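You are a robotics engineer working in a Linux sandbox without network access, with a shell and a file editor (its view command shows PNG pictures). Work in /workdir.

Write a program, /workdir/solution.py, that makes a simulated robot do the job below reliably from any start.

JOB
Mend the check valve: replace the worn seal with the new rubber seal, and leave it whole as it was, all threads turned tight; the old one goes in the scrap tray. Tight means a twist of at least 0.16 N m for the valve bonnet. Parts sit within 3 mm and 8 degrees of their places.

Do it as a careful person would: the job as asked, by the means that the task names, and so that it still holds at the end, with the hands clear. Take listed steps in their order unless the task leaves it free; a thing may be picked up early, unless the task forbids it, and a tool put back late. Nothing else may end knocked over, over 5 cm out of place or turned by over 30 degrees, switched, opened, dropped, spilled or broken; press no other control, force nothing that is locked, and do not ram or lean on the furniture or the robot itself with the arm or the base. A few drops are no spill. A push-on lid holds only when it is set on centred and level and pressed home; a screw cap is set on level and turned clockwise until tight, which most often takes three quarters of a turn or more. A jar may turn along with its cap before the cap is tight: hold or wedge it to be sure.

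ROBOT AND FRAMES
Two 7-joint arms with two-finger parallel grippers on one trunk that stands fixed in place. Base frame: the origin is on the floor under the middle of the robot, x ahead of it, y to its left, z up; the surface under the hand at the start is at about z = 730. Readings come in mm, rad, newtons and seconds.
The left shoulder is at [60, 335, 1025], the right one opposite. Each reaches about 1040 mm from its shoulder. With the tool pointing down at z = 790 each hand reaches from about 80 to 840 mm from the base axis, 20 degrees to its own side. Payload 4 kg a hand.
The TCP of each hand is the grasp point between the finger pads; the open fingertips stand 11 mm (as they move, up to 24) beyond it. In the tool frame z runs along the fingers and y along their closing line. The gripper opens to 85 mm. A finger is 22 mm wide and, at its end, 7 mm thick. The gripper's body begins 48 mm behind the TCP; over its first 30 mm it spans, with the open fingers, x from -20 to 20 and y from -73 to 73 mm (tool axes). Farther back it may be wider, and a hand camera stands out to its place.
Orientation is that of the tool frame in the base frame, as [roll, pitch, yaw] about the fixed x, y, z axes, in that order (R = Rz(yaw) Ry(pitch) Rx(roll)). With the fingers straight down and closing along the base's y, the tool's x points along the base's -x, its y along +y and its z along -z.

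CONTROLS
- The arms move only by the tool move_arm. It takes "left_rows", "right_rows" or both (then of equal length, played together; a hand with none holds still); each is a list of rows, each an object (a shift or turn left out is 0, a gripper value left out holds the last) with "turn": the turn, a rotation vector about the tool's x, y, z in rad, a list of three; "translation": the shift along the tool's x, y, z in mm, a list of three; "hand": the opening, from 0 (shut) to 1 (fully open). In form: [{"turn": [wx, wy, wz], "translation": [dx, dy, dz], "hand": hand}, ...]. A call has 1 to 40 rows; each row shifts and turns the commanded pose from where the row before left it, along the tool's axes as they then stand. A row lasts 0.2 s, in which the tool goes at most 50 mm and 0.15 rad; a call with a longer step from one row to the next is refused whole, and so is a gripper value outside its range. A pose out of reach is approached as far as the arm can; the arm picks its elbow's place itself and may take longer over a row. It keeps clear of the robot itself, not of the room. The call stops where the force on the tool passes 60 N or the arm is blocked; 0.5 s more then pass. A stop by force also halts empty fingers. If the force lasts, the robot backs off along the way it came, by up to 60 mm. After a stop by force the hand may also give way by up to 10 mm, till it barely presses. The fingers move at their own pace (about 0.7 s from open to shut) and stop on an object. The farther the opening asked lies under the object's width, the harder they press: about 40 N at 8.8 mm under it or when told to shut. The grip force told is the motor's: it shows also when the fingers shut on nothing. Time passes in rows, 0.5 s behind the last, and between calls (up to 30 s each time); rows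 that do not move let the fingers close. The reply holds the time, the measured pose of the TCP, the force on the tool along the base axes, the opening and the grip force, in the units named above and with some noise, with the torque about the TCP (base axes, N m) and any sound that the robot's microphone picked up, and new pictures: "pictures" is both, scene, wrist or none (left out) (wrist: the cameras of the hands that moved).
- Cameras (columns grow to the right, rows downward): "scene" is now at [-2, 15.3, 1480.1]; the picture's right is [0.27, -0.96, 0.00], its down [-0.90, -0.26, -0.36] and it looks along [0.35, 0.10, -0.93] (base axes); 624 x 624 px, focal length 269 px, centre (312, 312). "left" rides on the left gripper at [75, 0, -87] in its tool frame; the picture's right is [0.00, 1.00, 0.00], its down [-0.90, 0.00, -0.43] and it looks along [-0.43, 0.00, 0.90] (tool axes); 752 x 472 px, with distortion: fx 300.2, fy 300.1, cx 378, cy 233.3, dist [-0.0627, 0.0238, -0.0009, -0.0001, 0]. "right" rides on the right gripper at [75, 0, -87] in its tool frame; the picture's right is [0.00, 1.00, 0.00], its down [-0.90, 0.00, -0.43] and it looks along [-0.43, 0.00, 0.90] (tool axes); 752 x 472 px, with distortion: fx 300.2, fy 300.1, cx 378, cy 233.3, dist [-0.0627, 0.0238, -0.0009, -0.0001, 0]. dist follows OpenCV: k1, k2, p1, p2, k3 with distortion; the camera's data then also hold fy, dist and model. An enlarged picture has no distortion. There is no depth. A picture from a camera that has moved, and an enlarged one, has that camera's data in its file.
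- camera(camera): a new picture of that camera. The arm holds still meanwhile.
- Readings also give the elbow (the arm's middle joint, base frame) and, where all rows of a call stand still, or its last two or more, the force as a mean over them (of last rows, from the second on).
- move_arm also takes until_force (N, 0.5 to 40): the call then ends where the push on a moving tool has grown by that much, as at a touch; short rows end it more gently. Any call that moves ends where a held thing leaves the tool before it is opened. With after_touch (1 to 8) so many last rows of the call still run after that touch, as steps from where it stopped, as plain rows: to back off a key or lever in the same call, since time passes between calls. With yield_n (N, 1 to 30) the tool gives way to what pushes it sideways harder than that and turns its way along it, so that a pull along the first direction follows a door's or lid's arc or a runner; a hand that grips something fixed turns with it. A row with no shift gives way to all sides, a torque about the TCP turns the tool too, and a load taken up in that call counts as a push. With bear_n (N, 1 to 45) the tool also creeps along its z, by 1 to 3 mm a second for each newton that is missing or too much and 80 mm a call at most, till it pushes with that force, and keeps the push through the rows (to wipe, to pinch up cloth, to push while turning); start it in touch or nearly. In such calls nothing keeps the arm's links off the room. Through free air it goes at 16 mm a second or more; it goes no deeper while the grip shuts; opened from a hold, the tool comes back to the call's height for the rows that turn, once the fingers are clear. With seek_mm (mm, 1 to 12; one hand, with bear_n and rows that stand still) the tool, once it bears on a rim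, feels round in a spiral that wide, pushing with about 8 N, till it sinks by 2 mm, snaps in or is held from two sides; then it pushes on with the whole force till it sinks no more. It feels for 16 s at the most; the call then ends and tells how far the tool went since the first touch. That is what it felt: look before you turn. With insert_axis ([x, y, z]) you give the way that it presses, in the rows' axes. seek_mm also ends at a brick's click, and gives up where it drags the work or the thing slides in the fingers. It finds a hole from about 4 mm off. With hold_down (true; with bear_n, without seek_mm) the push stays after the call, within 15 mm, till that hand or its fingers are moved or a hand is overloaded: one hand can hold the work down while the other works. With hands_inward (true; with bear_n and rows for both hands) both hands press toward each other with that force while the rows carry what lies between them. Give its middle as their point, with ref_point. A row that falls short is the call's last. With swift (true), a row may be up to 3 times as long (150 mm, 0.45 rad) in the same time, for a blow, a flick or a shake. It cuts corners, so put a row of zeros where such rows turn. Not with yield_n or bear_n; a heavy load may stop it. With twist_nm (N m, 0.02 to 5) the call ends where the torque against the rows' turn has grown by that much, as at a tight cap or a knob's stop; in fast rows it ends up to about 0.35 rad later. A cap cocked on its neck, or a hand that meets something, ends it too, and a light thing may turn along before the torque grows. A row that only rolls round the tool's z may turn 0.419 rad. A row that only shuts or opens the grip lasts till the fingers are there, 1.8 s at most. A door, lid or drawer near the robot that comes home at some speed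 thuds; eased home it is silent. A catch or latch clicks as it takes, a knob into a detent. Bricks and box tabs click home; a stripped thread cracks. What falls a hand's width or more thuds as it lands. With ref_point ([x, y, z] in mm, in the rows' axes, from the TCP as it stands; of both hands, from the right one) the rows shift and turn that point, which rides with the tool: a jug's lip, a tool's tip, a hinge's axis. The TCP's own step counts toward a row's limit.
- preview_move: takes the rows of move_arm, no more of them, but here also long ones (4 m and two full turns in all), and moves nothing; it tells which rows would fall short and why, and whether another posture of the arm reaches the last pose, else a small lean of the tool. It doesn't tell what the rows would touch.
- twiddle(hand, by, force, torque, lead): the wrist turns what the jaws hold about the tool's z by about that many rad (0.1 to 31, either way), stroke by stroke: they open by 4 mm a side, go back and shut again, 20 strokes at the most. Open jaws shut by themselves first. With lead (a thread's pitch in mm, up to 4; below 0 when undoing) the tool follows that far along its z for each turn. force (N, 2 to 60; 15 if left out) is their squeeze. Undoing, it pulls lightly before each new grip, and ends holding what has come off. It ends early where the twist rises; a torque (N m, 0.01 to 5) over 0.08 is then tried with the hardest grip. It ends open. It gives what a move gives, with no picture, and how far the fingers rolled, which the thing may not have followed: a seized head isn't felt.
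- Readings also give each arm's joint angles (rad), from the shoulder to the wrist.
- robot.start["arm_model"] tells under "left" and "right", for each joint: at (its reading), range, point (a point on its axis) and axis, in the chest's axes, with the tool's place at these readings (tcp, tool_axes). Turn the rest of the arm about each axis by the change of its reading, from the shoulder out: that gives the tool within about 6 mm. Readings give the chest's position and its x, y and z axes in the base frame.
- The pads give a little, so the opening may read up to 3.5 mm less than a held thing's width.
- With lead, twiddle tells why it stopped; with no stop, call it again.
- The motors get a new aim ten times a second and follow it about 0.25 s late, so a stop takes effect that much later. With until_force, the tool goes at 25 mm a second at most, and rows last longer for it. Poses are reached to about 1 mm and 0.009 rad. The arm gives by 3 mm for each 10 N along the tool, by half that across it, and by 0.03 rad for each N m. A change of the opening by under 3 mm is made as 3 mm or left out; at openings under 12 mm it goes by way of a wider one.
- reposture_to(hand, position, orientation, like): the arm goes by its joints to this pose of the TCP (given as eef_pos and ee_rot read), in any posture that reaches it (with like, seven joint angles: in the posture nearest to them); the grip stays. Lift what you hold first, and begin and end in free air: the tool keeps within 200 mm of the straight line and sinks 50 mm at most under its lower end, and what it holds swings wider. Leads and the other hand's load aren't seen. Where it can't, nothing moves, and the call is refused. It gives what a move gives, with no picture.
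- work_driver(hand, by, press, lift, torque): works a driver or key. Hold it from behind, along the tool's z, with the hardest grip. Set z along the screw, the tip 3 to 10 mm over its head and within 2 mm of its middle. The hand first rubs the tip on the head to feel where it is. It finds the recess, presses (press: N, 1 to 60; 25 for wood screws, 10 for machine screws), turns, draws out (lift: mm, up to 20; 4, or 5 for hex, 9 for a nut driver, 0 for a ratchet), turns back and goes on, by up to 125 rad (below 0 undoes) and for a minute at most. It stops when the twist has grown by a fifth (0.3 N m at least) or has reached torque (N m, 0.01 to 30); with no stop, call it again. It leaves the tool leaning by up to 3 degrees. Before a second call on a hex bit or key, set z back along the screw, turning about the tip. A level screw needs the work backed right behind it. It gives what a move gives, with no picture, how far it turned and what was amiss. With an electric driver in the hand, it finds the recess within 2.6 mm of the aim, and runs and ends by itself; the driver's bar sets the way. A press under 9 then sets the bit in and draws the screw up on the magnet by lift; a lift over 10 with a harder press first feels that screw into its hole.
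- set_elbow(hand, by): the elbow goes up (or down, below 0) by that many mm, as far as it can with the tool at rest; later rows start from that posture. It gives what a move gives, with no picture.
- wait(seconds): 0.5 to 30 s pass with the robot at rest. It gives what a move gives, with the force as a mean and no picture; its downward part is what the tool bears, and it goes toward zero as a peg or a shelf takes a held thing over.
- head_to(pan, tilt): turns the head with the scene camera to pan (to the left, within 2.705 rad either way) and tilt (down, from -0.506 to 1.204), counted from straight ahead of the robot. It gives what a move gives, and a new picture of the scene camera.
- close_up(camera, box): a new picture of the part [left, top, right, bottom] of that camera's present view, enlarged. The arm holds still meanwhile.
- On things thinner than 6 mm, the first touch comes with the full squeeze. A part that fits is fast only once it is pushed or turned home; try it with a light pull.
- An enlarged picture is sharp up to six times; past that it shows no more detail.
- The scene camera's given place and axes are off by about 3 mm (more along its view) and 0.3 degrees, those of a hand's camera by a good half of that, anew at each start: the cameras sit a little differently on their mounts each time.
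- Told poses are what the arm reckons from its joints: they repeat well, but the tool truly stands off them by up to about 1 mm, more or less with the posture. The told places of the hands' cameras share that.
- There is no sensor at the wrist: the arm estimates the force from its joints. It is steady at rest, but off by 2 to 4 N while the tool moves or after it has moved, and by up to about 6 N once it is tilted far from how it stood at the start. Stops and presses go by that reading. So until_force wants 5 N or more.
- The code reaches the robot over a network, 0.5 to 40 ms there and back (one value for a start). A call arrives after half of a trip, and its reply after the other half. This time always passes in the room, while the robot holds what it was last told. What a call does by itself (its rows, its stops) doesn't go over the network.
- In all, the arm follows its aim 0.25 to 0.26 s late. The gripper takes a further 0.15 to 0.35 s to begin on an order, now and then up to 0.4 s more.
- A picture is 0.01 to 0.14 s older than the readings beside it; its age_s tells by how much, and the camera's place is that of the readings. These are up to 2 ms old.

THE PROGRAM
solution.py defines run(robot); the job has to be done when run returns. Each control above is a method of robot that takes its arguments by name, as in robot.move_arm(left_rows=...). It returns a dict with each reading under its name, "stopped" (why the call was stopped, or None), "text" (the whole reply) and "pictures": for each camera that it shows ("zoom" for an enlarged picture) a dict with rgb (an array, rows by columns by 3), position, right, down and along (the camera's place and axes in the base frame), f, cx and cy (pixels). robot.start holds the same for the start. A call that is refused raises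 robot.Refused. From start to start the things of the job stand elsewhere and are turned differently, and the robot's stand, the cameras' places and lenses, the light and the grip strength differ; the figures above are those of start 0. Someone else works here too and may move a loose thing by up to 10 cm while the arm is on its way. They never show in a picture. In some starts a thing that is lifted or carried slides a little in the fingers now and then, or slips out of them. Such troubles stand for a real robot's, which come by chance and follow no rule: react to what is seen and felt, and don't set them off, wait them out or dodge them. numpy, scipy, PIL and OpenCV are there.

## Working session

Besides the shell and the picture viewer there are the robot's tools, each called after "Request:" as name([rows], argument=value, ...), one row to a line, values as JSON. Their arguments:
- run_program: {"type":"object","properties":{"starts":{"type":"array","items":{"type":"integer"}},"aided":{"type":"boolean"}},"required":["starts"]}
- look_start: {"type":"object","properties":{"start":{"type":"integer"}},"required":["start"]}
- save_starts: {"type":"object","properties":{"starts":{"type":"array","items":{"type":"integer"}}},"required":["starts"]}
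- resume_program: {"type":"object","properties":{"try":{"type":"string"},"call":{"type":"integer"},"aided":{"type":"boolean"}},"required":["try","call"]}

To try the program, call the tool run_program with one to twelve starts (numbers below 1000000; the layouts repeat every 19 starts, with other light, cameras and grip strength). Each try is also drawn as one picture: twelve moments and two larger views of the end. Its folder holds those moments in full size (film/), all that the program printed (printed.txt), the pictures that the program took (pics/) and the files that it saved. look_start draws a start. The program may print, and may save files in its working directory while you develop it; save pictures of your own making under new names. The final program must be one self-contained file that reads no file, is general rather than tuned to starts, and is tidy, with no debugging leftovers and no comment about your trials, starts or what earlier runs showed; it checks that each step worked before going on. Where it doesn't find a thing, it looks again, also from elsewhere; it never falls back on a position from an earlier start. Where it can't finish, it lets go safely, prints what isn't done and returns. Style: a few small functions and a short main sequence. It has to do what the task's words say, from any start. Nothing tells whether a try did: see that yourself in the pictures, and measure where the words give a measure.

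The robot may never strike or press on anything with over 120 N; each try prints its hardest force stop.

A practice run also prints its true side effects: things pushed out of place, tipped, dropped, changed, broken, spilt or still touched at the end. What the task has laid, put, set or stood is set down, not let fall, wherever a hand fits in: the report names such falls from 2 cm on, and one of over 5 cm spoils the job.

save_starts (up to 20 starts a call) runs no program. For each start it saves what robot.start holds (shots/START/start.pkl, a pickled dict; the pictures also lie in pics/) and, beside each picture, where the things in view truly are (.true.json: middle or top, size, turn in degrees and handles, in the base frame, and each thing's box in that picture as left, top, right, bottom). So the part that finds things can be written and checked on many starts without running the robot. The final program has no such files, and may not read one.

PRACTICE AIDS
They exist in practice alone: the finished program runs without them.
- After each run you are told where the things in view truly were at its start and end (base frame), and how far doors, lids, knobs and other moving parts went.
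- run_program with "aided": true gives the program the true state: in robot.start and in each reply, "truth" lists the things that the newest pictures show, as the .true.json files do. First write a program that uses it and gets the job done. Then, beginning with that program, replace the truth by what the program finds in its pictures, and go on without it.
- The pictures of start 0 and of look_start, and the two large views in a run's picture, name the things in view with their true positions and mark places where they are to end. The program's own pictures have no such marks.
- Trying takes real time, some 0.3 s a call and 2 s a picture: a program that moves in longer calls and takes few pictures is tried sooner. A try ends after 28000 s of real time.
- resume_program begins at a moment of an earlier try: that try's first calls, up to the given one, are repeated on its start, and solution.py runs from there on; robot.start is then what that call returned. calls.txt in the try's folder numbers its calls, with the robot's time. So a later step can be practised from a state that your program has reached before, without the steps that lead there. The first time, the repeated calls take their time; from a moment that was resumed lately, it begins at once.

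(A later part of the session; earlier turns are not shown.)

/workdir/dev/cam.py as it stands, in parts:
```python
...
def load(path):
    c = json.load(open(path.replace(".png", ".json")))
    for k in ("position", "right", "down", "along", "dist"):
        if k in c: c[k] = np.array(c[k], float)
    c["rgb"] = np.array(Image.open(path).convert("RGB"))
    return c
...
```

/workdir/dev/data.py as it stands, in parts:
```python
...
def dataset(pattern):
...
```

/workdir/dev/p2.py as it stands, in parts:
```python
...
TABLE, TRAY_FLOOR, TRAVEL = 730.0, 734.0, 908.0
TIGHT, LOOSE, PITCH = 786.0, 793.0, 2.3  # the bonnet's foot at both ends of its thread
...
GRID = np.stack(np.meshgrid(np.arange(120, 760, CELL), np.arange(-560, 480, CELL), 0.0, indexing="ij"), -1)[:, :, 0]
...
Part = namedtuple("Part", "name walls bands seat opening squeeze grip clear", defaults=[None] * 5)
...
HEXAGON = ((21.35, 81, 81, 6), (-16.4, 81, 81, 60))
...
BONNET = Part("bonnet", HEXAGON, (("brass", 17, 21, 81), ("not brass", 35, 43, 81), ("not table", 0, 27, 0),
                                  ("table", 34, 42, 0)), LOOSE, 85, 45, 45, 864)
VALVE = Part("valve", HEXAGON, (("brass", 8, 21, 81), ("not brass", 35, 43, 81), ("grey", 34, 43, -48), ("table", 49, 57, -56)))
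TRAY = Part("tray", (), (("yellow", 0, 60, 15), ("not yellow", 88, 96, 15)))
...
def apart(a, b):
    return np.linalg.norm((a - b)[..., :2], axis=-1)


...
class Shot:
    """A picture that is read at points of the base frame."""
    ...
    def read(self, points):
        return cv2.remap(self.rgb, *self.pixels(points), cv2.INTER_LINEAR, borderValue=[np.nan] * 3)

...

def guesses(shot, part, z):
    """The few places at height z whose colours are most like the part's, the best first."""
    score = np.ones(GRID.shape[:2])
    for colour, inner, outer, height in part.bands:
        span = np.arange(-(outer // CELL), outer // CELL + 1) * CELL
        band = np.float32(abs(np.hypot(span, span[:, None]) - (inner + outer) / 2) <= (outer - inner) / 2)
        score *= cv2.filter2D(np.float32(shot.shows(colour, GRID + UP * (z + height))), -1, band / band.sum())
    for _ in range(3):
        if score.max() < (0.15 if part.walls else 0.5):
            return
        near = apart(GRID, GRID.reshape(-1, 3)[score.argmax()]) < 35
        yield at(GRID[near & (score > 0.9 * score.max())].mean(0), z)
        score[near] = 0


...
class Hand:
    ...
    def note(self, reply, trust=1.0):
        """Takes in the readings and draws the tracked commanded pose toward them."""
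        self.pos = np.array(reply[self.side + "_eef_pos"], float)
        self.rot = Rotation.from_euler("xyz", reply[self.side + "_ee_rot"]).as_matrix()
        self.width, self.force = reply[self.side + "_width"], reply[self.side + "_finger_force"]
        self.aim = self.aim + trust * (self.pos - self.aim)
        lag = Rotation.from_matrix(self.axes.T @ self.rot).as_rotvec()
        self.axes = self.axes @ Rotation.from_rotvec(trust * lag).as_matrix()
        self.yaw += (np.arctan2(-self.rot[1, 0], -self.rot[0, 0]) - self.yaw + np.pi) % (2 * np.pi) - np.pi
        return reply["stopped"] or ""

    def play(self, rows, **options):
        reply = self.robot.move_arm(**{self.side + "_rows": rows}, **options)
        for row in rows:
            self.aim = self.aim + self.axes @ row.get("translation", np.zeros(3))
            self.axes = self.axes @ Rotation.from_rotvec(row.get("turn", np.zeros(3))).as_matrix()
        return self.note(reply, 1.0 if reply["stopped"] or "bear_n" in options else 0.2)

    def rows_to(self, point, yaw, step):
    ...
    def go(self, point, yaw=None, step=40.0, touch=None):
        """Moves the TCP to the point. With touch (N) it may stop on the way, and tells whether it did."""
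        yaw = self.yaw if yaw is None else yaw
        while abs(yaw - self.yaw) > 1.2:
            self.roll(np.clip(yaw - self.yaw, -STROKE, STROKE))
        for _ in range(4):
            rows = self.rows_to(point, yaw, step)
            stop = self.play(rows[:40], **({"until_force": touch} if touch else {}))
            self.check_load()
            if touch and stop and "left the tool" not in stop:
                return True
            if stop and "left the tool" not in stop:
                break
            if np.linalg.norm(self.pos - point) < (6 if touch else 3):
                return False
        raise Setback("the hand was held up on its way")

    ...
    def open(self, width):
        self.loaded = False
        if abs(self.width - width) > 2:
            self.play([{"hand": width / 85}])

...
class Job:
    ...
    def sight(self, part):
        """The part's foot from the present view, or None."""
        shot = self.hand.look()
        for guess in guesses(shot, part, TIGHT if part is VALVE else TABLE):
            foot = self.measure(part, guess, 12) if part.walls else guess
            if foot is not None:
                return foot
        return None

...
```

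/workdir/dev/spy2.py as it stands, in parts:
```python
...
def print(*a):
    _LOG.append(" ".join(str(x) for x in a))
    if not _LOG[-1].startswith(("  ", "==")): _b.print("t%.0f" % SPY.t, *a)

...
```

View /workdir/runs/020_start6/film.png

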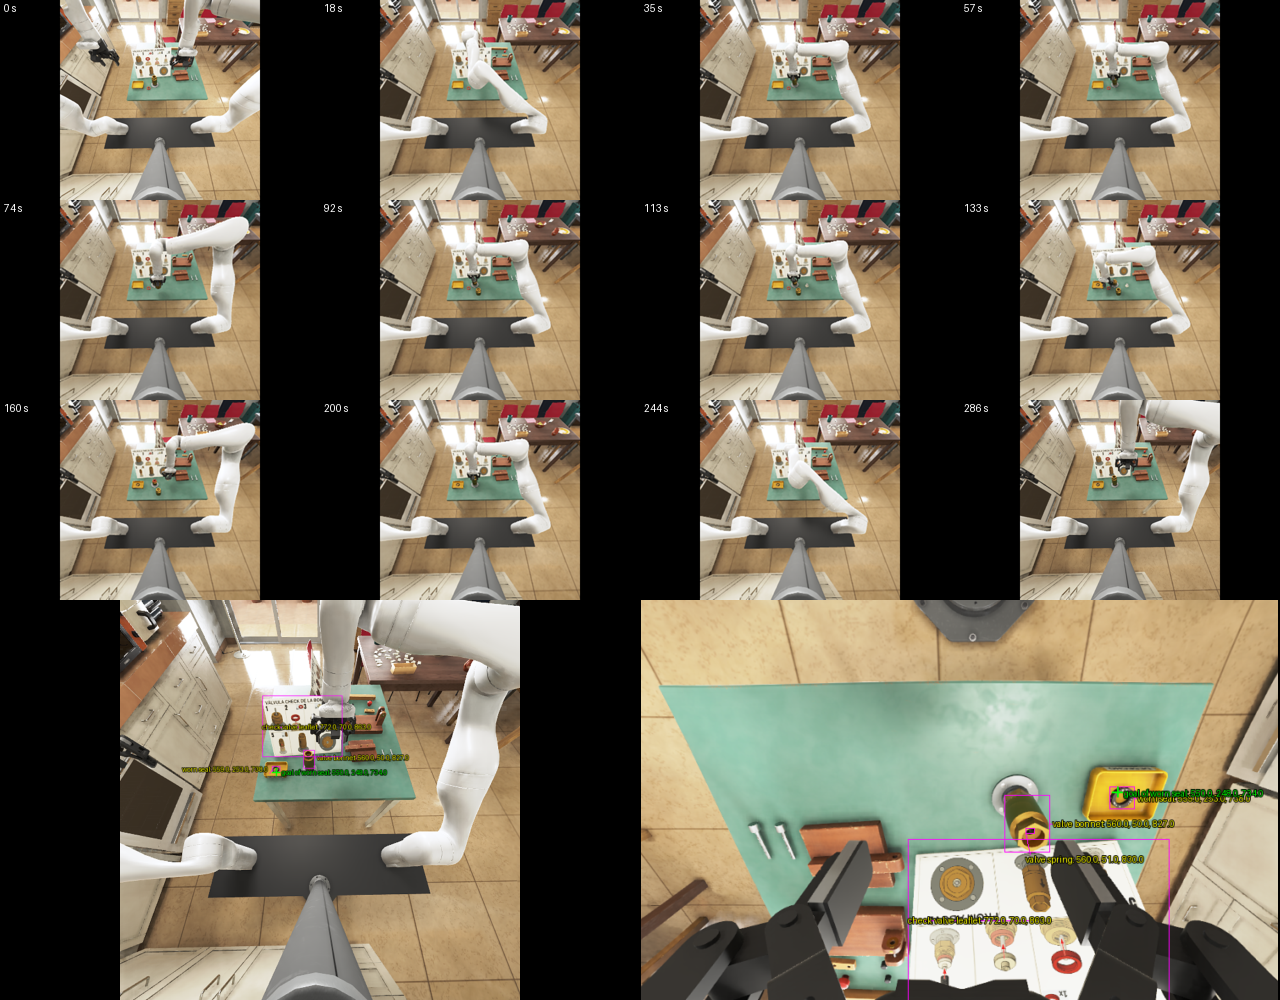

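```bash
cd /workdir; grep -v "~" runs/020_start6/log.txt | sed -n '/== move worn/,/\[130\]/p' | cut -c1-190; grep -B1 -A6 "disc q0.05\|q0.05" runs/020_start9/log.txt | cut -c1-150
```

```text
== move worn seal scrap
  [69] mv  t105.4 p[537.4, -94.6, 907.3] yaw0.00 F[0.5, 0.7, -2.2] Tz-0.04 w55.5/0.1 j7 2.12 
  [70] mv  t107.5 p[559.9, 49.7, 908.5] yaw0.00 F[-0.6, 1.6, 0.2] Tz0.02 w55.5/0.0 j7 2.10 
  [71] close_up  
      > fit worn seal guess [559.4  50.5 798. ] -> [559.1  50.1 798.2] q0.92 col1.00
  [72] mv  t109.0 p[558.8, 50.7, 907.9] yaw0.00 F[1.1, 2.2, 0.1] Tz0.03 w55.5/0.1 j7 2.10 
  [73] mv {'until_force': 12} t113.1 p[558.7, 50.6, 821.4] yaw0.00 F[-0.7, 0.2, -1.0] Tz0.15 w55.5/0.0 j7 2.04 
  [74] mv  t114.2 p[558.7, 50.6, 821.4] yaw0.00 F[-1.0, 0.2, -0.5] Tz0.16 w42.2/27.3 j7 2.04 
  [75] mv  t116.3 p[558.7, 50.5, 872.7] yaw0.00 F[-0.7, 0.1, -2.6] Tz-0.02 w27.4/9.4 j7 2.07 
  [76] mv  t118.6 p[554.9, 257.5, 872.3] yaw-0.02 F[0.5, 0.7, -1.4] Tz0.05 w27.4/9.8 j7 1.97 
  [77] camera  
  [78] mv  t119.4 p[554.2, 251.8, 873.5] yaw-0.02 F[0.2, 0.6, -0.4] Tz0.01 w27.4/9.3 j7 1.97 
  [79] mv  t120.7 p[554.3, 251.5, 789.2] yaw-0.04 F[-0.8, 0.7, -1.0] Tz-0.05 w27.4/9.5 j7 1.89 
  [80] mv {'until_force': 8} t123.3 p[555.4, 252.0, 762.8] yaw-0.05 F[-1.3, -0.7, 0.3] Tz0.14 w27.4/9.1 j7 1.87 stopped in row 9 (right hand): the force on the tool changed by as much as was
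  [81] mv  t124.6 p[554.1, 251.2, 762.6] yaw-0.05 F[-1.4, 0.5, -1.4] Tz0.18 w48.6/0.2 j7 1.87 
  [82] mv  t125.7 p[552.2, 250.4, 877.8] yaw-0.07 F[-1.6, -0.7, -1.6] Tz0.05 w48.6/0.0 j7 1.92 
  [83] close_up  
      > fit worn seal guess [554.2 251.3 734. ] -> [557.9 253.6 734.3] q1.00 col1.00
  [84] mv  t126.5 p[552.1, 250.5, 907.5] yaw-0.09 F[-0.2, 0.1, -1.0] Tz0.10 w48.6/0.0 j7 1.93 
  [85] camera  
== move new seal fit
  [86] mv  t127.6 p[552.4, 250.1, 908.0] yaw-0.09 F[-1.8, 0.2, -1.9] Tz0.04 w56.6/0.0 j7 1.93 
  [87] mv  t128.9 p[506.7, 122.6, 908.6] yaw0.00 F[0.4, 1.3, -0.8] Tz0.00 w56.6/0.1 j7 1.98 
  [88] camera  
  [89] close_up  
      > fit new seal guess [506.8 122.4 730. ] -> [507.7 123.3 730.3] q1.00 col1.00
  [90] mv  t129.8 p[507.7, 122.7, 906.8] yaw-0.00 F[-0.9, -0.8, -0.3] Tz0.05 w56.6/0.0 j7 1.98 
  [91] camera  
  [92] mv  t130.7 p[507.5, 123.3, 908.1] yaw-0.20 F[-1.0, -0.1, -1.1] Tz0.04 w56.6/0.0 j7 1.80 
  [93] mv  t131.9 p[507.2, 123.3, 798.1] yaw-0.20 F[-1.3, 1.5, -1.4] Tz0.04 w56.6/0.0 j7 1.72 
  [94] close_up  
      > fit new seal guess [507.7 123.3 730.3] -> [507.2 123.4 731.1] q1.00 col1.00
  [95] mv  t132.7 p[507.3, 123.2, 798.1] yaw-0.20 F[-1.4, 1.4, -1.4] Tz0.04 w56.6/0.0 j7 1.72 
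  [96] mv {'until_force': 12} t135.0 p[506.7, 123.2, 753.7] yaw-0.20 F[-1.0, -0.1, -1.5] Tz0.28 w56.6/0.1 j7 1.70 
  [97] mv  t136.3 p[507.2, 123.2, 755.5] yaw-0.20 F[-2.0, 0.0, 1.0] Tz0.13 w29.6/6.5 j7 1.70 
  [98] mv  t137.8 p[506.9, 123.0, 873.7] yaw-0.20 F[-2.0, -0.7, -2.2] Tz-0.09 w29.6/6.9 j7 1.77 
  [99] mv  t139.2 p[560.2, 50.0, 874.2] yaw-0.00 F[0.2, 0.7, 0.3] Tz0.09 w29.6/5.9 j7 2.08 
  [100] mv {'until_force': 10} t141.8 p[559.8, 50.4, 836.4] yaw-0.00 F[1.0, 1.4, -0.3] Tz0.03 w42.2/27.0 j7 2.06 
  [101] close_up  
      > fit new seal guess [559.8  50.4 811.9] -> [560.1  50.2 812.9] q0.88 col1.00
  [102] mv  t142.6 p[558.7, 50.8, 836.6] yaw-0.00 F[1.9, 0.5, -2.2] Tz0.13 w42.2/26.2 j7 2.05 
  [103] mv {'until_force': 10} t144.3 p[559.3, 50.9, 822.2] yaw-0.00 F[-1.2, 0.3, 5.9] Tz0.14 w42.2/26.3 j7 2.04 
  [104] mv  t145.8 p[559.3, 50.8, 822.3] yaw-0.00 F[1.0, 2.8, -1.3] Tz0.11 w55.9/0.0 j7 2.04 
  [105] mv  t146.7 p[558.7, 50.5, 880.5] yaw0.00 F[-0.8, -0.1, -4.1] Tz0.18 w55.9/0.1 j7 2.08 
  [106] close_up  
      > fit new seal guess [559.4  50.5 798. ] -> [559.8  50.5 798.7] q1.00 col0.95
  [107] mv  t147.4 p[559.0, 50.5, 912.5] yaw-0.00 F[-0.4, 0.9, -0.3] Tz0.01 w55.9/0.1 j7 2.10 
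== move disc fit
  [108] mv  t148.6 p[559.2, 50.6, 911.2] yaw-0.00 F[0.1, -0.2, -0.1] Tz0.02 w52.1/0.1 j7 2.10 
  [109] mv  t150.7 p[538.4, -93.4, 907.8] yaw-0.00 F[0.0, -1.3, -1.4] Tz0.01 w52.1/0.1 j7 2.13 
  [110] camera  
  [111] close_up  
      > fit disc guess [541. -94. 730.] -> [538.6 -93.7 730.5] q0.83 col1.00
  [112] mv  t152.4 p[538.3, -93.5, 907.7] yaw0.00 F[0.5, 0.4, -0.8] Tz0.14 w52.1/0.0 j7 2.13 
  [113] camera  
  [114] mv  t153.2 p[538.4, -93.5, 907.8] yaw0.00 F[0.5, 0.5, -0.9] Tz0.14 w52.1/0.0 j7 2.13 
  [115] mv  t154.2 p[538.8, -93.2, 798.5] yaw0.00 F[-1.0, 0.6, -2.5] Tz-0.07 w52.1/0.1 j7 2.03 
  [116] close_up  
      > fit disc guess [538.6 -93.7 730.5] -> [538.4 -93.8 730.8] q0.88 col0.95
  [117] mv  t155.0 p[538.7, -93.6, 799.0] yaw0.00 F[-0.9, 0.6, -2.3] Tz-0.05 w52.1/0.0 j7 2.03 
  [118] mv {'until_force': 12} t157.3 p[538.1, -94.1, 754.6] yaw0.00 F[1.1, 0.0, -0.5] Tz0.10 w52.1/0.0 j7 2.00 
  [119] mv  t158.6 p[538.1, -94.0, 754.7] yaw0.00 F[1.1, 0.1, -0.6] Tz0.09 w37.6/23.2 j7 2.00 
  [120] mv  t160.1 p[538.5, -94.2, 877.1] yaw-0.00 F[0.6, 1.4, -1.9] Tz-0.01 w37.6/23.7 j7 2.10 
  [121] mv  t161.8 p[559.5, 50.9, 875.9] yaw0.00 F[-1.2, -0.5, -2.6] Tz0.21 w37.6/23.7 j7 2.08 
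  [122] mv {'until_force': 10} t162.7 p[559.9, 50.9, 868.6] yaw-0.00 F[0.1, 0.8, -1.0] Tz0.04 w37.6/23.8 j7 2.07 
  [123] close_up  
      > fit disc guess [559.9  50.9 844.1] -> [560.4  50.6 844.2] q0.77 col0.97
  [124] mv  t163.5 p[558.6, 51.1, 868.8] yaw0.00 F[0.0, -0.5, -0.1] Tz0.00 w37.6/23.9 j7 2.07 
  [125] mv {'until_force': 10} t166.2 p[558.8, 50.8, 831.6] yaw0.00 F[-2.5, -2.0, 8.2] Tz0.18 w37.6/24.2 j7 2.05 
  [126] mv {'until_force': 10} t166.9 p[558.8, 50.8, 831.6] yaw0.00 F[-2.7, -2.4, 9.8] Tz0.19 w37.6/23.5 j7 2.05 
  [127] mv {'until_force': 10} t167.6 p[558.8, 50.9, 831.5] yaw0.00 F[-3.2, -2.7, 11.1] Tz0.18 w37.6/23.5 j7 2.05 
  [128] mv {'until_force': 10} t168.3 p[558.9, 50.9, 831.5] yaw-0.00 F[-3.6, -3.1, 12.6] Tz0.18 w37.6/23.8 j7 2.05 
  [129] mv  t169.8 p[559.2, 50.7, 872.1] yaw-0.00 F[-0.1, 2.5, -2.7] Tz0.10 w37.6/23.5 j7 2.08 
  [130] mv  t170.5 p[559.4, 50.9, 873.3] yaw-0.00 F[0.4, 1.5, -3.5] Tz0.04 w37.6/23.6 j7 2.08 
  [111] close_up  
      > fit disc guess [ 625.9 -517.6  730. ] -> [ 638.  -504.6  729. ] q0.05 col0.61
  [112] close_up  
      > fit disc guess [322. -88. 730.] -> [322.5 -87.9 731.1] q0.82 col1.00
  [113] mv  t149.4 p[321.9, -87.8, 908.2] yaw-0.00 F[1.5, 0.9, 0.3] Tz-0.01 w52.0/0.0 j7 1.64 
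  [114] camera  
  [115] mv  t150.2 p[321.9, -87.8, 908.2] yaw-0.00 F[1.5, 1.0, 0.4] Tz-0.01 w52.0/0.0 j7 1.64 
  [116] mv  t151.4 p[321.6, -87.7, 799.1] yaw-0.00 F[1.1, 0.0, 0.9] Tz0.02 w52.0/0.0 j7 1.42 
```

```bash
cd /workdir; python3 - <<'EOF'
s = open("dev/p2.py").read()
def rep(a, b):
    global s
    assert s.count(a) == 1, a
    s = s.replace(a, b)
rep('''        self.yaw += (np.arctan2(-self.rot[1, 0], -self.rot[0, 0]) - self.yaw + np.pi) % (2 * np.pi) - np.pi
''', '''        yaw = np.arctan2(-self.rot[1, 0] - self.rot[0, 1], self.rot[1, 1] - self.rot[0, 0])
        self.yaw += (yaw - self.yaw + np.pi) % (2 * np.pi) - np.pi
''')
rep('''        return self.note(reply, 1.0 if reply["stopped"] or "bear_n" in options else 0.2)
''', '''        return self.note(reply, 1.0 if reply["stopped"] or "bear_n" in options else 0.0 if options else 0.2)
''')
rep('''            if touch and stop and "left the tool" not in stop:
                return True
            if stop and "left the tool" not in stop:
                break
            if np.linalg.norm(self.pos - point) < (6 if touch else 3):
                return False
''', '''            if "left the tool" in stop or (len(rows) > 40 and not stop):
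                continue
            short = bool(stop) or np.linalg.norm(self.pos - point) > 3.5
            if touch or not short:
                return short
            if stop:
                break
            self.aim = self.pos
''')
rep('''VALVE = Part("valve", HEXAGON, (("brass", 8, 21, 81), ("not brass", 35, 43, 81), ("grey", 34, 43, -48), ("table", 49, 57, -56)))''',
    '''VALVE = Part("valve", HEXAGON, BONNET.bands[:2] + (("grey", 34, 43, -48), ("table", 49, 57, -56)))''')
rep('''def guesses(shot, part, z):
    """The few places at height z whose colours are most like the part's, the best first."""
    score = np.ones(GRID.shape[:2])
''', '''def guesses(shot, part, z, last):
    """The few places at height z whose colours are most like the part's; those near its last place are preferred."""
    score = np.ones(GRID.shape[:2]) if last is None else np.clip(1.6 - apart(GRID, last) / 200, 0.6, 1)
''')
rep('''guesses(shot, part, TIGHT if part is VALVE else TABLE):''', '''guesses(shot, part, TIGHT if part is VALVE else TABLE, self.places.get(part)):''')
open("dev/p2.py", "w").write(s)
EOF
cat dev/p2.py dev/spy2.py > solution.py; python3 - <<'EOF'
import sys; sys.path.insert(0, "/workdir/dev")
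from data import *; import p2; from p2 import *
for e in dataset("/workdir/runs/01[78]_start*"):
    if e["k"] == 0:
        s = Shot(load(e["file"]), 0); V = e["T"]["valve bonnet"]["c"]
        print(e["run"], [(g - V)[:2].round() for g in guesses(s, VALVE, TIGHT, None)], [(g - V)[:2].round() for g in guesses(s, TRAY, TABLE, None)])
EOF
```

```text
017_start0 [array([-0., -6.]), array([ 93., -74.])] [array([ -8., 197.]), array([ -8., 225.]), array([-42., 202.])]
017_start13 [array([-2., -2.]), array([ 62., -86.]), array([  92., -504.])] [array([ -8., 202.]), array([ -5., 231.]), array([ 26., 210.])]
017_start6 [array([1., 2.]), array([142., 239.]), array([ 102., -108.])] [array([ -6., 208.]), array([ -3., 241.]), array([ -8., 167.])]
018_start10 [array([-1., -0.]), array([128., -74.]), array([  97., -500.])] [array([ -8., 204.]), array([ -6., 233.]), array([ 27., 209.])]
018_start11 [array([-1.,  2.]), array([119., -72.])] [array([ -8., 204.]), array([ -7., 233.]), array([ 26., 210.])]
018_start12 [array([-2.,  0.]), array([100., -76.])] [array([ -7., 203.]), array([-15., 229.]), array([ 16., 224.])]
018_start13 [array([-2., -1.]), array([ 63., -85.]), array([-37., -12.])] [array([ -8., 203.]), array([ -5., 231.]), array([-41., 214.])]
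018_start14 [array([-1.,  2.]), array([ 70., -50.])] [array([ -8., 208.]), array([ -7., 237.]), array([ 27., 213.])]
018_start16 [array([-2., -2.]), array([77., 83.])] [array([ -8., 198.]), array([-18., 223.]), array([ 15., 220.])]
018_start2 [array([ 1., -0.]), array([116., -47.]), array([127.,  76.])] [array([ -8., 204.]), array([ -8., 233.]), array([ 27., 209.])]
018_start3 [array([ 0., -1.]), array([ 81., -70.])] [array([ -7., 202.]), array([  2., 229.]), array([-27., 226.])]
018_start4 [array([-3., -1.]), array([131., -71.]), array([143.,  48.])] [array([ -9., 204.]), array([ -9., 234.]), array([-42., 208.])]
018_start5 [array([ 2., -1.]), array([139.,  63.]), array([116., -66.])] [array([ -5., 201.]), array([-11., 228.]), array([ 18., 222.])]
018_start8 [array([-9., -9.]), array([ 83., -98.])] [array([-13., 207.]), array([-16., 238.]), array([-46., 212.])]
018_start9 [array([-6., -0.]), array([ 97., -87.])] [array([-15., 204.]), array([-15., 233.]), array([-48., 210.])]
```

Request:
run_program(starts=[100,101,102,103,104,105,106,107,108,109,110,111], aided=true)

```text
start 100: the program ran to its end; ended at 89 s after 84 calls; force stops 0; side effects: none; picture: runs/021_start100/film.png
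truly, at the start (base frame, mm): rubber seal middle [518.0, -149.0, 734.0], turned -77.0 degrees; valve spring middle [510.0, -50.0, 830.0], turned -90.0 degrees; valve bonnet middle [510.0, -50.0, 827.0], turned -90.0 degrees; scrap top [500.0, 150.0, 734.0], turned -90.0 degrees; scrap tray middle [500.0, 150.0, 744.0], turned -90.0 degrees; check valve leaflet middle [741.0, 0.0, 863.0], turned -89.0 degrees
truly, at the end (base frame, mm): rubber seal middle [518.0, -149.0, 734.0], turned -77.0 degrees; valve spring middle [510.0, -50.0, 830.0], turned -90.0 degrees; valve bonnet middle [510.0, -50.0, 827.0], turned -90.0 degrees; scrap top [500.0, 150.0, 734.0], turned -90.0 degrees; scrap tray middle [500.0, 150.0, 744.0], turned -90.0 degrees; check valve leaflet middle [741.0, 0.0, 863.0], turned -89.0 degrees
t16 Setback: the bonnet is not seen from all sides
t32 Setback: the bonnet is not seen from all sides
t49 Setback: the bonnet is not seen from all sides
t65 Setback: the bonnet is not seen from all sides
t83 Setback: the bonnet is not seen from all sides
t89 Not done: find the valve; unscrew the bonnet; set the bonnet aside; set the disc and its spring aside; put the worn seal in the scrap tray; fit the new seal; put the disc and its spring back; put the bonnet back; tighten the bonnet

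start 101: the program ran to its end; ended at 269 s after 179 calls; force stops 0; side effects: none; picture: runs/021_start101/film.png
truly, at the start (base frame, mm): rubber seal middle [508.0, 123.0, 734.0], turned 52.0 degrees; valve spring middle [560.0, 50.0, 830.0], turned -90.0 degrees; valve bonnet middle [560.0, 50.0, 827.0], turned -90.0 degrees; scrap top [550.0, 250.0, 734.0], turned -90.0 degrees; scrap tray middle [550.0, 250.0, 744.0], turned -90.0 degrees; check valve leaflet middle [772.0, 70.0, 863.0], turned -86.0 degrees
truly, at the end (base frame, mm): rubber seal middle [560.0, 50.0, 802.0], turned 64.0 degrees; valve disc middle [560.0, 51.0, 816.0], turned -68.0 degrees; valve spring middle [560.0, 51.0, 830.0], turned -68.0 degrees; valve bonnet middle [560.0, 50.0, 827.0], turned 52.0 degrees; worn seal middle [558.0, 253.0, 738.0], turned -91.0 degrees; scrap top [550.0, 245.0, 734.0], turned -90.0 degrees; check valve leaflet middle [772.0, 70.0, 863.0], turned -86.0 degrees
t269 The valve is mended.

start 102: the program ran to its end; ended at 161 s after 129 calls; force stops 0; side effects: cv poppet is still touched; picture: runs/021_start102/film.png
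truly, at the start (base frame, mm): rubber seal middle [389.0, -348.0, 734.0], turned -2.0 degrees; valve spring middle [410.0, -100.0, 830.0], turned -90.0 degrees; valve bonnet middle [410.0, -100.0, 827.0], turned -90.0 degrees; scrap top [400.0, 100.0, 734.0], turned -90.0 degrees; check valve leaflet middle [635.0, -47.0, 863.0], turned -87.0 degrees; scrap tray middle [400.0, 100.0, 744.0], turned -90.0 degrees; press lid middle [544.0, -416.0, 759.0], turned 4.0 degrees; hinge pin middle [510.0, -565.0, 737.0], turned 104.0 degrees
truly, at the end (base frame, mm): rubber seal middle [389.0, -348.0, 734.0], turned -2.0 degrees; valve disc middle [432.0, -50.0, 1065.0], turned -90.0 degrees; valve spring middle [432.0, -51.0, 1079.0], turned -90.0 degrees; valve bonnet middle [314.0, -194.0, 770.0], turned 26.0 degrees; worn seal middle [410.0, -100.0, 802.0], turned -90.0 degrees; scrap top [400.0, 100.0, 734.0], turned -90.0 degrees; check valve leaflet middle [635.0, -47.0, 863.0], turned -87.0 degrees; scrap tray middle [400.0, 100.0, 744.0], turned -90.0 degrees
t86 Setback: the hand was held up on its way
t92 Setback: the hand was held up on its way
t98 Setback: the hand was held up on its way
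t129 Setback: the hand was held up on its way
t136 Setback: the hand was held up on its way
t144 Setback: the hand was held up on its way
t152 Setback: the hand was held up on its way
t158 Setback: the hand was held up on its way
t161 Not done: set the disc and its spring aside; put the worn seal in the scrap tray; fit the new seal; put the disc and its spring back; put the bonnet back; tighten the bonnet

start 103: the program ran to its end; ended at 259 s after 179 calls; force stops 0; side effects: none; picture: runs/021_start103/film.png
truly, at the start (base frame, mm): rubber seal middle [349.0, -222.0, 734.0], turned -135.0 degrees; valve spring middle [410.0, 50.0, 830.0], turned -90.0 degrees; valve bonnet middle [410.0, 50.0, 827.0], turned -90.0 degrees; scrap top [400.0, 250.0, 734.0], turned -90.0 degrees; scrap tray middle [400.0, 250.0, 744.0], turned -90.0 degrees; check valve leaflet middle [585.0, 79.0, 863.0], turned -86.0 degrees; press lid middle [544.0, -266.0, 759.0], turned 4.0 degrees
truly, at the end (base frame, mm): rubber seal middle [411.0, 50.0, 802.0], turned -134.0 degrees; valve spring middle [411.0, 50.0, 830.0], turned -124.0 degrees; valve bonnet middle [410.0, 50.0, 827.0], turned 31.0 degrees; worn seal middle [403.0, 249.0, 738.0], turned -85.0 degrees; scrap top [400.0, 250.0, 734.0], turned -90.0 degrees; check valve leaflet middle [585.0, 79.0, 863.0], turned -86.0 degrees; press lid middle [544.0, -266.0, 759.0], turned 4.0 degrees
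t259 The valve is mended.

start 104: the program ran to its end; ended at 261 s after 179 calls; force stops 0; side effects: none; picture: runs/021_start104/film.png
truly, at the start (base frame, mm): rubber seal middle [428.0, 92.0, 734.0], turned 108.0 degrees; valve spring middle [410.0, 0.0, 830.0], turned -90.0 degrees; valve bonnet middle [410.0, 0.0, 827.0], turned -90.0 degrees; scrap top [400.0, 200.0, 734.0], turned -90.0 degrees; check valve leaflet middle [609.0, 31.0, 863.0], turned -86.0 degrees; press lid middle [544.0, -316.0, 759.0], turned 4.0 degrees; scrap tray middle [400.0, 200.0, 744.0], turned -90.0 degrees
truly, at the end (base frame, mm): rubber seal middle [411.0, 0.0, 802.0], turned 165.0 degrees; valve disc middle [409.0, 0.0, 816.0], turned -90.0 degrees; valve spring middle [409.0, 0.0, 830.0], turned -90.0 degrees; valve bonnet middle [410.0, 0.0, 827.0], turned 27.0 degrees; worn seal middle [401.0, 199.0, 738.0], turned -90.0 degrees; scrap top [400.0, 200.0, 734.0], turned -90.0 degrees; check valve leaflet middle [609.0, 31.0, 863.0], turned -86.0 degrees; scrap tray middle [400.0, 200.0, 744.0], turned -90.0 degrees
t261 The valve is mended.

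start 105: the program ran to its end; ended at 234 s after 271 calls; force stops 0; side effects: none; picture: runs/021_start105/film.png
truly, at the start (base frame, mm): rubber seal middle [447.0, -92.0, 734.0], turned 49.0 degrees; valve spring middle [460.0, 0.0, 830.0], turned -90.0 degrees; valve bonnet middle [460.0, 0.0, 827.0], turned -90.0 degrees; scrap top [450.0, 200.0, 734.0], turned -90.0 degrees; scrap tray middle [450.0, 200.0, 744.0], turned -90.0 degrees; press lid middle [594.0, -316.0, 759.0], turned 4.0 degrees; check valve leaflet middle [694.0, 49.0, 863.0], turned -86.0 degrees
truly, at the end (base frame, mm): rubber seal middle [460.0, 0.0, 802.0], turned 15.0 degrees; valve disc middle [363.0, 72.0, 739.0], turned -91.0 degrees; valve spring middle [363.0, 72.0, 753.0], turned -91.0 degrees; valve bonnet middle [337.0, -39.0, 770.0], turned 28.0 degrees; worn seal middle [451.0, 200.0, 738.0], turned -90.0 degrees; scrap top [450.0, 201.0, 734.0], turned -90.0 degrees; check valve leaflet middle [694.0, 49.0, 863.0], turned -86.0 degrees; scrap tray middle [450.0, 201.0, 744.0], turned -90.0 degrees
t171 Setback: the disc is not to be seen
t186 Setback: the disc is not to be seen
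t203 Setback: the disc is not to be seen
t216 Setback: the disc is not to be seen
t232 Setback: the disc is not to be seen
t234 Not done: put the disc and its spring back; put the bonnet back; tighten the bonnet

start 106: the program ran to its end; ended at 260 s after 180 calls; force stops 0; side effects: none; picture: runs/021_start106/film.png
truly, at the start (base frame, mm): rubber seal middle [497.0, -85.0, 734.0], turned -58.0 degrees; valve spring middle [460.0, 50.0, 830.0], turned -90.0 degrees; valve bonnet middle [460.0, 50.0, 827.0], turned -90.0 degrees; scrap top [450.0, 250.0, 734.0], turned -90.0 degrees; scrap tray middle [450.0, 250.0, 744.0], turned -90.0 degrees; check valve leaflet middle [679.0, 115.0, 863.0], turned -83.0 degrees; press lid middle [594.0, -266.0, 759.0], turned 4.0 degrees
truly, at the end (base frame, mm): rubber seal middle [461.0, 50.0, 802.0], turned -58.0 degrees; valve spring middle [461.0, 50.0, 830.0], turned -78.0 degrees; valve bonnet middle [460.0, 50.0, 827.0], turned 26.0 degrees; worn seal middle [456.0, 252.0, 738.0], turned -90.0 degrees; scrap top [450.0, 250.0, 734.0], turned -90.0 degrees; check valve leaflet middle [679.0, 115.0, 863.0], turned -83.0 degrees; press lid middle [594.0, -266.0, 759.0], turned 4.0 degrees
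t260 The valve is mended.

start 107: the program ran to its end; ended at 266 s after 179 calls; force stops 0; side effects: none; picture: runs/021_start107/film.png
truly, at the start (base frame, mm): rubber seal middle [453.0, -190.0, 734.0], turned 77.0 degrees; valve spring middle [460.0, -50.0, 830.0], turned -90.0 degrees; valve bonnet middle [460.0, -50.0, 827.0], turned -90.0 degrees; scrap top [450.0, 150.0, 734.0], turned -90.0 degrees; press lid middle [594.0, -366.0, 759.0], turned 4.0 degrees; check valve leaflet middle [647.0, -7.0, 863.0], turned -80.0 degrees; scrap tray middle [450.0, 150.0, 744.0], turned -90.0 degrees; hinge pin middle [560.0, -515.0, 737.0], turned 104.0 degrees
truly, at the end (base frame, mm): rubber seal middle [460.0, -50.0, 802.0], turned 75.0 degrees; valve disc middle [459.0, -50.0, 816.0], turned -78.0 degrees; valve spring middle [459.0, -49.0, 830.0], turned -78.0 degrees; valve bonnet middle [460.0, -50.0, 827.0], turned 26.0 degrees; worn seal middle [452.0, 149.0, 738.0], turned -90.0 degrees; scrap top [450.0, 150.0, 734.0], turned -90.0 degrees; check valve leaflet middle [647.0, -7.0, 863.0], turned -80.0 degrees; scrap tray middle [450.0, 150.0, 744.0], turned -90.0 degrees
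t266 The valve is mended.

start 108: the program ran to its end; ended at 266 s after 180 calls; force stops 0; side effects: none; picture: runs/021_start108/film.png
truly, at the start (base frame, mm): rubber seal middle [449.0, -56.0, 734.0], turned -129.0 degrees; valve spring middle [510.0, 0.0, 830.0], turned -90.0 degrees; valve bonnet middle [510.0, 0.0, 827.0], turned -90.0 degrees; scrap top [500.0, 200.0, 734.0], turned -90.0 degrees; scrap tray middle [500.0, 200.0, 744.0], turned -90.0 degrees; check valve leaflet middle [680.0, 39.0, 863.0], turned -87.0 degrees; press lid middle [644.0, -316.0, 759.0], turned 4.0 degrees
truly, at the end (base frame, mm): rubber seal middle [511.0, 0.0, 802.0], turned -135.0 degrees; valve disc middle [510.0, 0.0, 816.0], turned -89.0 degrees; valve spring middle [510.0, 0.0, 830.0], turned -89.0 degrees; valve bonnet middle [510.0, 0.0, 827.0], turned 32.0 degrees; worn seal middle [502.0, 199.0, 738.0], turned -90.0 degrees; scrap top [500.0, 200.0, 734.0], turned -90.0 degrees; check valve leaflet middle [680.0, 39.0, 863.0], turned -87.0 degrees; scrap tray middle [500.0, 200.0, 744.0], turned -90.0 degrees
t266 The valve is mended.

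start 109: the program ran to its end; ended at 269 s after 193 calls; force stops 0; side effects: none; picture: runs/021_start109/film.png
truly, at the start (base frame, mm): rubber seal middle [386.0, -134.0, 734.0], turned 9.0 degrees; valve spring middle [460.0, 0.0, 830.0], turned -90.0 degrees; valve bonnet middle [460.0, 0.0, 827.0], turned -90.0 degrees; scrap top [450.0, 200.0, 734.0], turned -90.0 degrees; check valve leaflet middle [644.0, 75.0, 863.0], turned -92.0 degrees; scrap tray middle [450.0, 200.0, 744.0], turned -90.0 degrees; press lid middle [594.0, -316.0, 759.0], turned 4.0 degrees
truly, at the end (base frame, mm): rubber seal middle [460.0, 1.0, 802.0], turned -9.0 degrees; valve disc middle [459.0, 0.0, 816.0], turned -56.0 degrees; valve spring middle [459.0, 1.0, 830.0], turned -57.0 degrees; valve bonnet middle [460.0, 0.0, 827.0], turned 31.0 degrees; worn seal middle [453.0, 199.0, 738.0], turned -85.0 degrees; scrap top [450.0, 201.0, 734.0], turned -90.0 degrees; check valve leaflet middle [644.0, 75.0, 863.0], turned -92.0 degrees; scrap tray middle [450.0, 201.0, 744.0], turned -90.0 degrees
t130 Setback: the fingers are empty
t269 The valve is mended.

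start 110: the program ran to its end; ended at 288 s after 194 calls; force stops 0; side effects: none; picture: runs/021_start110/film.png
truly, at the start (base frame, mm): rubber seal middle [440.0, -114.0, 734.0], turned 116.0 degrees; valve spring middle [510.0, 50.0, 830.0], turned -90.0 degrees; valve bonnet middle [510.0, 50.0, 827.0], turned -90.0 degrees; scrap top [500.0, 250.0, 734.0], turned -90.0 degrees; scrap tray middle [500.0, 250.0, 744.0], turned -90.0 degrees; check valve leaflet middle [691.0, 69.0, 863.0], turned -86.0 degrees
truly, at the end (base frame, mm): rubber seal middle [510.0, 49.0, 802.0], turned 105.0 degrees; valve disc middle [510.0, 50.0, 816.0], turned -123.0 degrees; valve spring middle [510.0, 49.0, 830.0], turned -124.0 degrees; valve bonnet middle [510.0, 50.0, 827.0], turned 26.0 degrees; worn seal middle [506.0, 253.0, 738.0], turned -90.0 degrees; scrap top [500.0, 250.0, 734.0], turned -90.0 degrees; check valve leaflet middle [691.0, 69.0, 863.0], turned -86.0 degrees
t140 Setback: the fingers are empty
t288 The valve is mended.

start 111: the program ran to its end; ended at 285 s after 180 calls; force stops 0; side effects: none; picture: runs/021_start111/film.png
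truly, at the start (base frame, mm): rubber seal middle [340.0, -300.0, 734.0], turned 36.0 degrees; valve spring middle [460.0, -100.0, 830.0], turned -90.0 degrees; valve bonnet middle [460.0, -100.0, 827.0], turned -90.0 degrees; scrap top [450.0, 100.0, 734.0], turned -90.0 degrees; check valve leaflet middle [636.0, -31.0, 863.0], turned -93.0 degrees; scrap tray middle [450.0, 100.0, 744.0], turned -90.0 degrees; press lid middle [594.0, -416.0, 759.0], turned 4.0 degrees; hinge pin middle [560.0, -565.0, 737.0], turned 104.0 degrees; hinge pin middle [560.0, -620.0, 737.0], turned 104.0 degrees
truly, at the end (base frame, mm): rubber seal middle [461.0, -99.0, 802.0], turned 15.0 degrees; valve disc middle [460.0, -99.0, 816.0], turned -67.0 degrees; valve spring middle [460.0, -100.0, 830.0], turned -67.0 degrees; valve bonnet middle [460.0, -100.0, 827.0], turned 29.0 degrees; worn seal middle [452.0, 101.0, 738.0], turned -90.0 degrees; scrap top [451.0, 101.0, 734.0], turned -90.0 degrees; check valve leaflet middle [636.0, -31.0, 863.0], turned -93.0 degrees; scrap tray middle [451.0, 101.0, 744.0], turned -90.0 degrees
t285 The valve is mended.
```

```bash
cd /workdir; echo 100; grep "> fit" runs/021_start100/log.txt | head -6 | cut -c1-150; echo 102; grep -v "~" runs/021_start102/log.txt | sed -n '/== move bonnet park/,$p' | head -24 | cut -c1-330; echo 105; sed -n '/== move disc fit/,$p' runs/021_start105/log.txt | grep -v "~" | head -14 | cut -c1-150; echo 101;  sed -n '/== move bonnet fit/,$p' runs/021_start101/log.txt | grep -v "spring\|disc\|seal" | sed -n '14,24p;58,90p' | cut -c1-260
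```

```text
100
      > fit new seal guess [ 517. -149.  730.] -> [ 517.8 -148.3  732.2] q1.00 col1.00
      > fit valve guess [510. -50. 786.] -> [509.9 -49.5 787.7] q0.83 col1.00
      > fit valve guess [509.9 -49.5 786. ] -> [510.  -49.8 787.7] q0.97 col0.21
      > fit valve guess [509.9 -49.5 786. ] -> [510.7 -50.  788.2] q0.95 col0.33
      > fit valve guess [509.9 -49.5 786. ] -> [510.2 -50.6 788.4] q0.94 col0.48
      > fit valve guess [468.3  42.  786. ] -> [476.2  38.6 786.3] q0.23 col0.79
102
== move bonnet park
  [43] mv  t81.1 p[409.1, -100.6, 908.0] yaw0.00 F[1.2, -0.4, -4.0] Tz-0.07 w58.3/28.8 j7 1.47 
  [44] mv  t82.2 p[339.0, -100.3, 907.6] yaw0.00 F[3.8, -0.9, -4.0] Tz-0.02 w58.3/28.8 j7 1.27 
  [45] camera  
  [46] mv  t83.7 p[314.4, -46.8, 908.5] yaw-0.00 F[1.8, -1.4, -5.1] Tz-0.09 w58.3/28.5 j7 1.39 
  [47] mv  t84.4 p[314.6, -46.7, 909.1] yaw-0.00 F[1.9, -1.3, -5.2] Tz-0.11 w58.3/28.2 j7 1.39 
  [48] mv  t85.1 p[314.7, -45.6, 908.7] yaw-0.00 F[1.8, -1.0, -6.1] Tz-0.11 w58.3/28.5 j7 1.39 
  [49] mv  t85.8 p[314.9, -44.3, 908.8] yaw-0.00 F[1.1, -1.1, -5.6] Tz-0.14 w58.3/28.8 j7 1.39 
  [50] mv  t86.5 p[314.8, -44.8, 909.7] yaw-0.00 F[2.6, -1.4, -4.4] Tz0.02 w58.3/28.9 j7 1.38 
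Setback: the hand was held up on its way
  [51] mv  t87.2 p[314.8, -44.7, 909.8] yaw-0.00 F[1.9, -2.3, -4.9] Tz0.03 w58.3/28.8 j7 1.37 
  [52] mv  t88.4 p[339.4, -100.4, 909.3] yaw-0.00 F[1.3, -0.1, -4.0] Tz0.12 w58.3/28.8 j7 1.47 
  [53] camera  
  [54] mv  t89.6 p[313.1, -45.8, 909.5] yaw-0.00 F[0.4, -1.1, -3.7] Tz0.21 w58.3/28.7 j7 1.37 
  [55] mv  t90.3 p[313.4, -45.0, 909.5] yaw-0.00 F[0.5, -1.1, -3.3] Tz0.11 w58.3/28.8 j7 1.36 
  [56] mv  t91.0 p[313.2, -45.0, 909.4] yaw-0.00 F[0.5, -1.4, -3.1] Tz0.09 w58.3/28.6 j7 1.36 
  [57] mv  t91.7 p[313.2, -44.2, 909.5] yaw-0.01 F[1.3, -1.5, -3.2] Tz0.04 w58.3/28.9 j7 1.35 
  [58] mv  t92.5 p[314.4, -44.0, 909.3] yaw-0.01 F[2.3, -1.9, -3.1] Tz0.05 w58.3/28.7 j7 1.35 
Setback: the hand was held up on its way
  [59] mv  t93.3 p[314.6, -44.2, 910.0] yaw-0.02 F[1.3, -0.2, -2.7] Tz-0.05 w58.3/28.9 j7 1.33 
  [60] mv  t94.4 p[339.5, -100.2, 909.4] yaw-0.01 F[1.5, 0.1, -2.7] Tz0.01 w58.3/28.3 j7 1.45 
  [61] camera  
  [62] mv  t95.7 p[314.3, -45.9, 909.7] yaw-0.01 F[-0.4, -2.1, -2.6] Tz0.02 w58.3/28.8 j7 1.36 
  [63] mv  t96.4 p[313.5, -45.9, 909.1] yaw-0.01 F[1.1, -1.5, -3.6] Tz0.04 w58.3/29.2 j7 1.38 
105
== move disc fit
  [114] mv  t157.1 p[459.9, 1.3, 913.1] yaw0.00 F[1.0, 1.6, -0.4] Tz-0.11 w51.6/0.0 j7 1.81 
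  [115] mv  t158.4 p[363.4, 72.0, 907.8] yaw-0.00 F[1.8, 0.4, 0.4] Tz0.03 w51.6/0.1 j7 1.56 
  [116] camera  
  [117] close_up  
      > fit disc guess [530.7 329.  730. ] -> [540.8 317.  729.4] q0.08 col0.68
  [118] close_up  
      > fit disc guess [441.7 325.7 730. ] -> [452.8 328.3 729.9] q0.15 col1.00
  [119] close_up  
      > fit disc guess [482.5 326.8 730. ] -> [495.1 328.7 729.6] q0.17 col1.00
  [120] mv  t160.5 p[429.9, -50.2, 1080.8] yaw0.00 F[0.4, 2.3, 0.5] Tz-0.25 w51.6/0.0 j7 1.95 
  [121] camera  
  [122] close_up  
      > fit disc guess [655.4 348.8 730. ] -> [664.1 362.  730.1] q0.02 col1.00
101
  [140] mv {'until_force': 12} t180.9 p[449.6, -18.3, 775.0] yaw-0.40 F[0.5, -0.3, 0.1] Tz-0.14 w85.1/0.1 j7 1.46 
  [141] mv  t182.3 p[449.7, -18.2, 775.1] yaw-0.40 F[0.6, 1.1, -0.2] Tz-0.16 w58.4/43.4 j7 1.46 
        ~ valve bonnet [450.0, -17.0, 770.0] yaw 27.0 tilt 0 [730.0, 811.0] rel [ 0.3  1.2 -5.1]
  [142] mv  t184.0 p[449.6, -19.1, 909.5] yaw-0.40 F[-0.1, 0.2, -5.1] Tz-0.02 w58.4/44.1 j7 1.59 
        ~ valve bonnet [450.0, -18.0, 905.0] yaw 27.0 tilt 0 [865.0, 946.0] rel [ 0.4  1.1 -4.5]
  [143] mv  t185.7 p[559.7, 50.6, 908.5] yaw0.00 F[0.3, -0.7, -5.7] Tz-0.07 w58.4/43.6 j7 2.14 
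        ~ valve bonnet [560.0, 51.0, 904.0] yaw 50.0 tilt 0 [863.0, 945.0] rel [ 0.3  0.4 -4.5]
  [144] mv {'until_force': 10} t186.6 p[560.3, 49.9, 901.2] yaw0.00 F[0.2, 0.5, -2.8] Tz-0.10 w58.4/43.6 j7 2.13 
        ~ valve bonnet [561.0, 50.0, 896.0] yaw 50.0 tilt 0 [856.0, 937.0] rel [ 0.7  0.1 -5.2]
  [145] close_up  
      > fit bonnet guess [560.3  49.9 856.2] -> [560.8  49.6 855.7] q0.71 col0.63
        ~ valve bonnet [560.0, 50.0, 827.0] yaw 168.0 tilt 0 [787.0, 868.0] rel [ 1.1 -1.  -4. ]
  [170] mv  t240.8 p[560.3, 49.2, 831.2] yaw2.09 F[-0.9, -0.3, -1.0] Tz-0.02 w72.0/0.1 j7 -1.27 
  [171] mv  t243.3 p[560.1, 48.9, 831.3] yaw-1.50 F[0.3, -0.8, -0.6] Tz-0.12 w72.0/0.1 j7 0.50 
  [172] mv  t244.0 p[559.5, 49.4, 832.1] yaw-1.50 F[-0.5, -0.5, -1.3] Tz-0.03 w72.0/0.1 j7 0.50 
  [173] twiddle {'by': 6.0, 'force': 40, 'torque': 0.38, 'lead': 2.3} t261.4 p[559.4, 49.9, 830.9] yaw-2.64 F[-0.4, 0.4, -1.2] Tz-0.06 w73.3/0.0 j7 -0.52 fingers rolled: 2.077 | strokes: 3 | stopped: the twist at the wrist rose to the torque asked for
        ~ valve bonnet [560.0, 50.0, 827.0] yaw 52.0 tilt 0 [786.0, 867.0] rel [ 0.6  0.1 -3.9]
  [174] mv  t262.5 p[559.4, 49.9, 831.0] yaw-2.64 F[-0.4, 0.3, -1.3] Tz-0.07 w85.1/0.0 j7 -0.52 
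  [175] mv  t263.9 p[559.2, 50.6, 908.3] yaw-2.64 F[0.2, -1.0, -2.7] Tz-0.08 w85.1/0.1 j7 -0.47 
  [176] close_up  
      > fit bonnet guess [559.7  49.8 786. ] -> [559.4  49.  785.8] q0.99 col1.00
== withdraw
  [177] mv  t264.6 p[559.2, 51.3, 913.4] yaw-2.64 F[0.0, -1.3, -1.6] Tz-0.12 w85.1/0.1 j7 -0.46 
  [178] mv  t267.7 p[559.5, 50.8, 913.0] yaw0.01 F[0.1, 0.2, -1.0] Tz0.02 w85.1/0.1 j7 2.03 
  [179] mv  t269.4 p[428.8, -50.2, 1079.4] yaw0.00 F[-0.9, -0.7, -0.4] Tz0.02 w85.1/0.0 j7 1.87 
The valve is mended.
```

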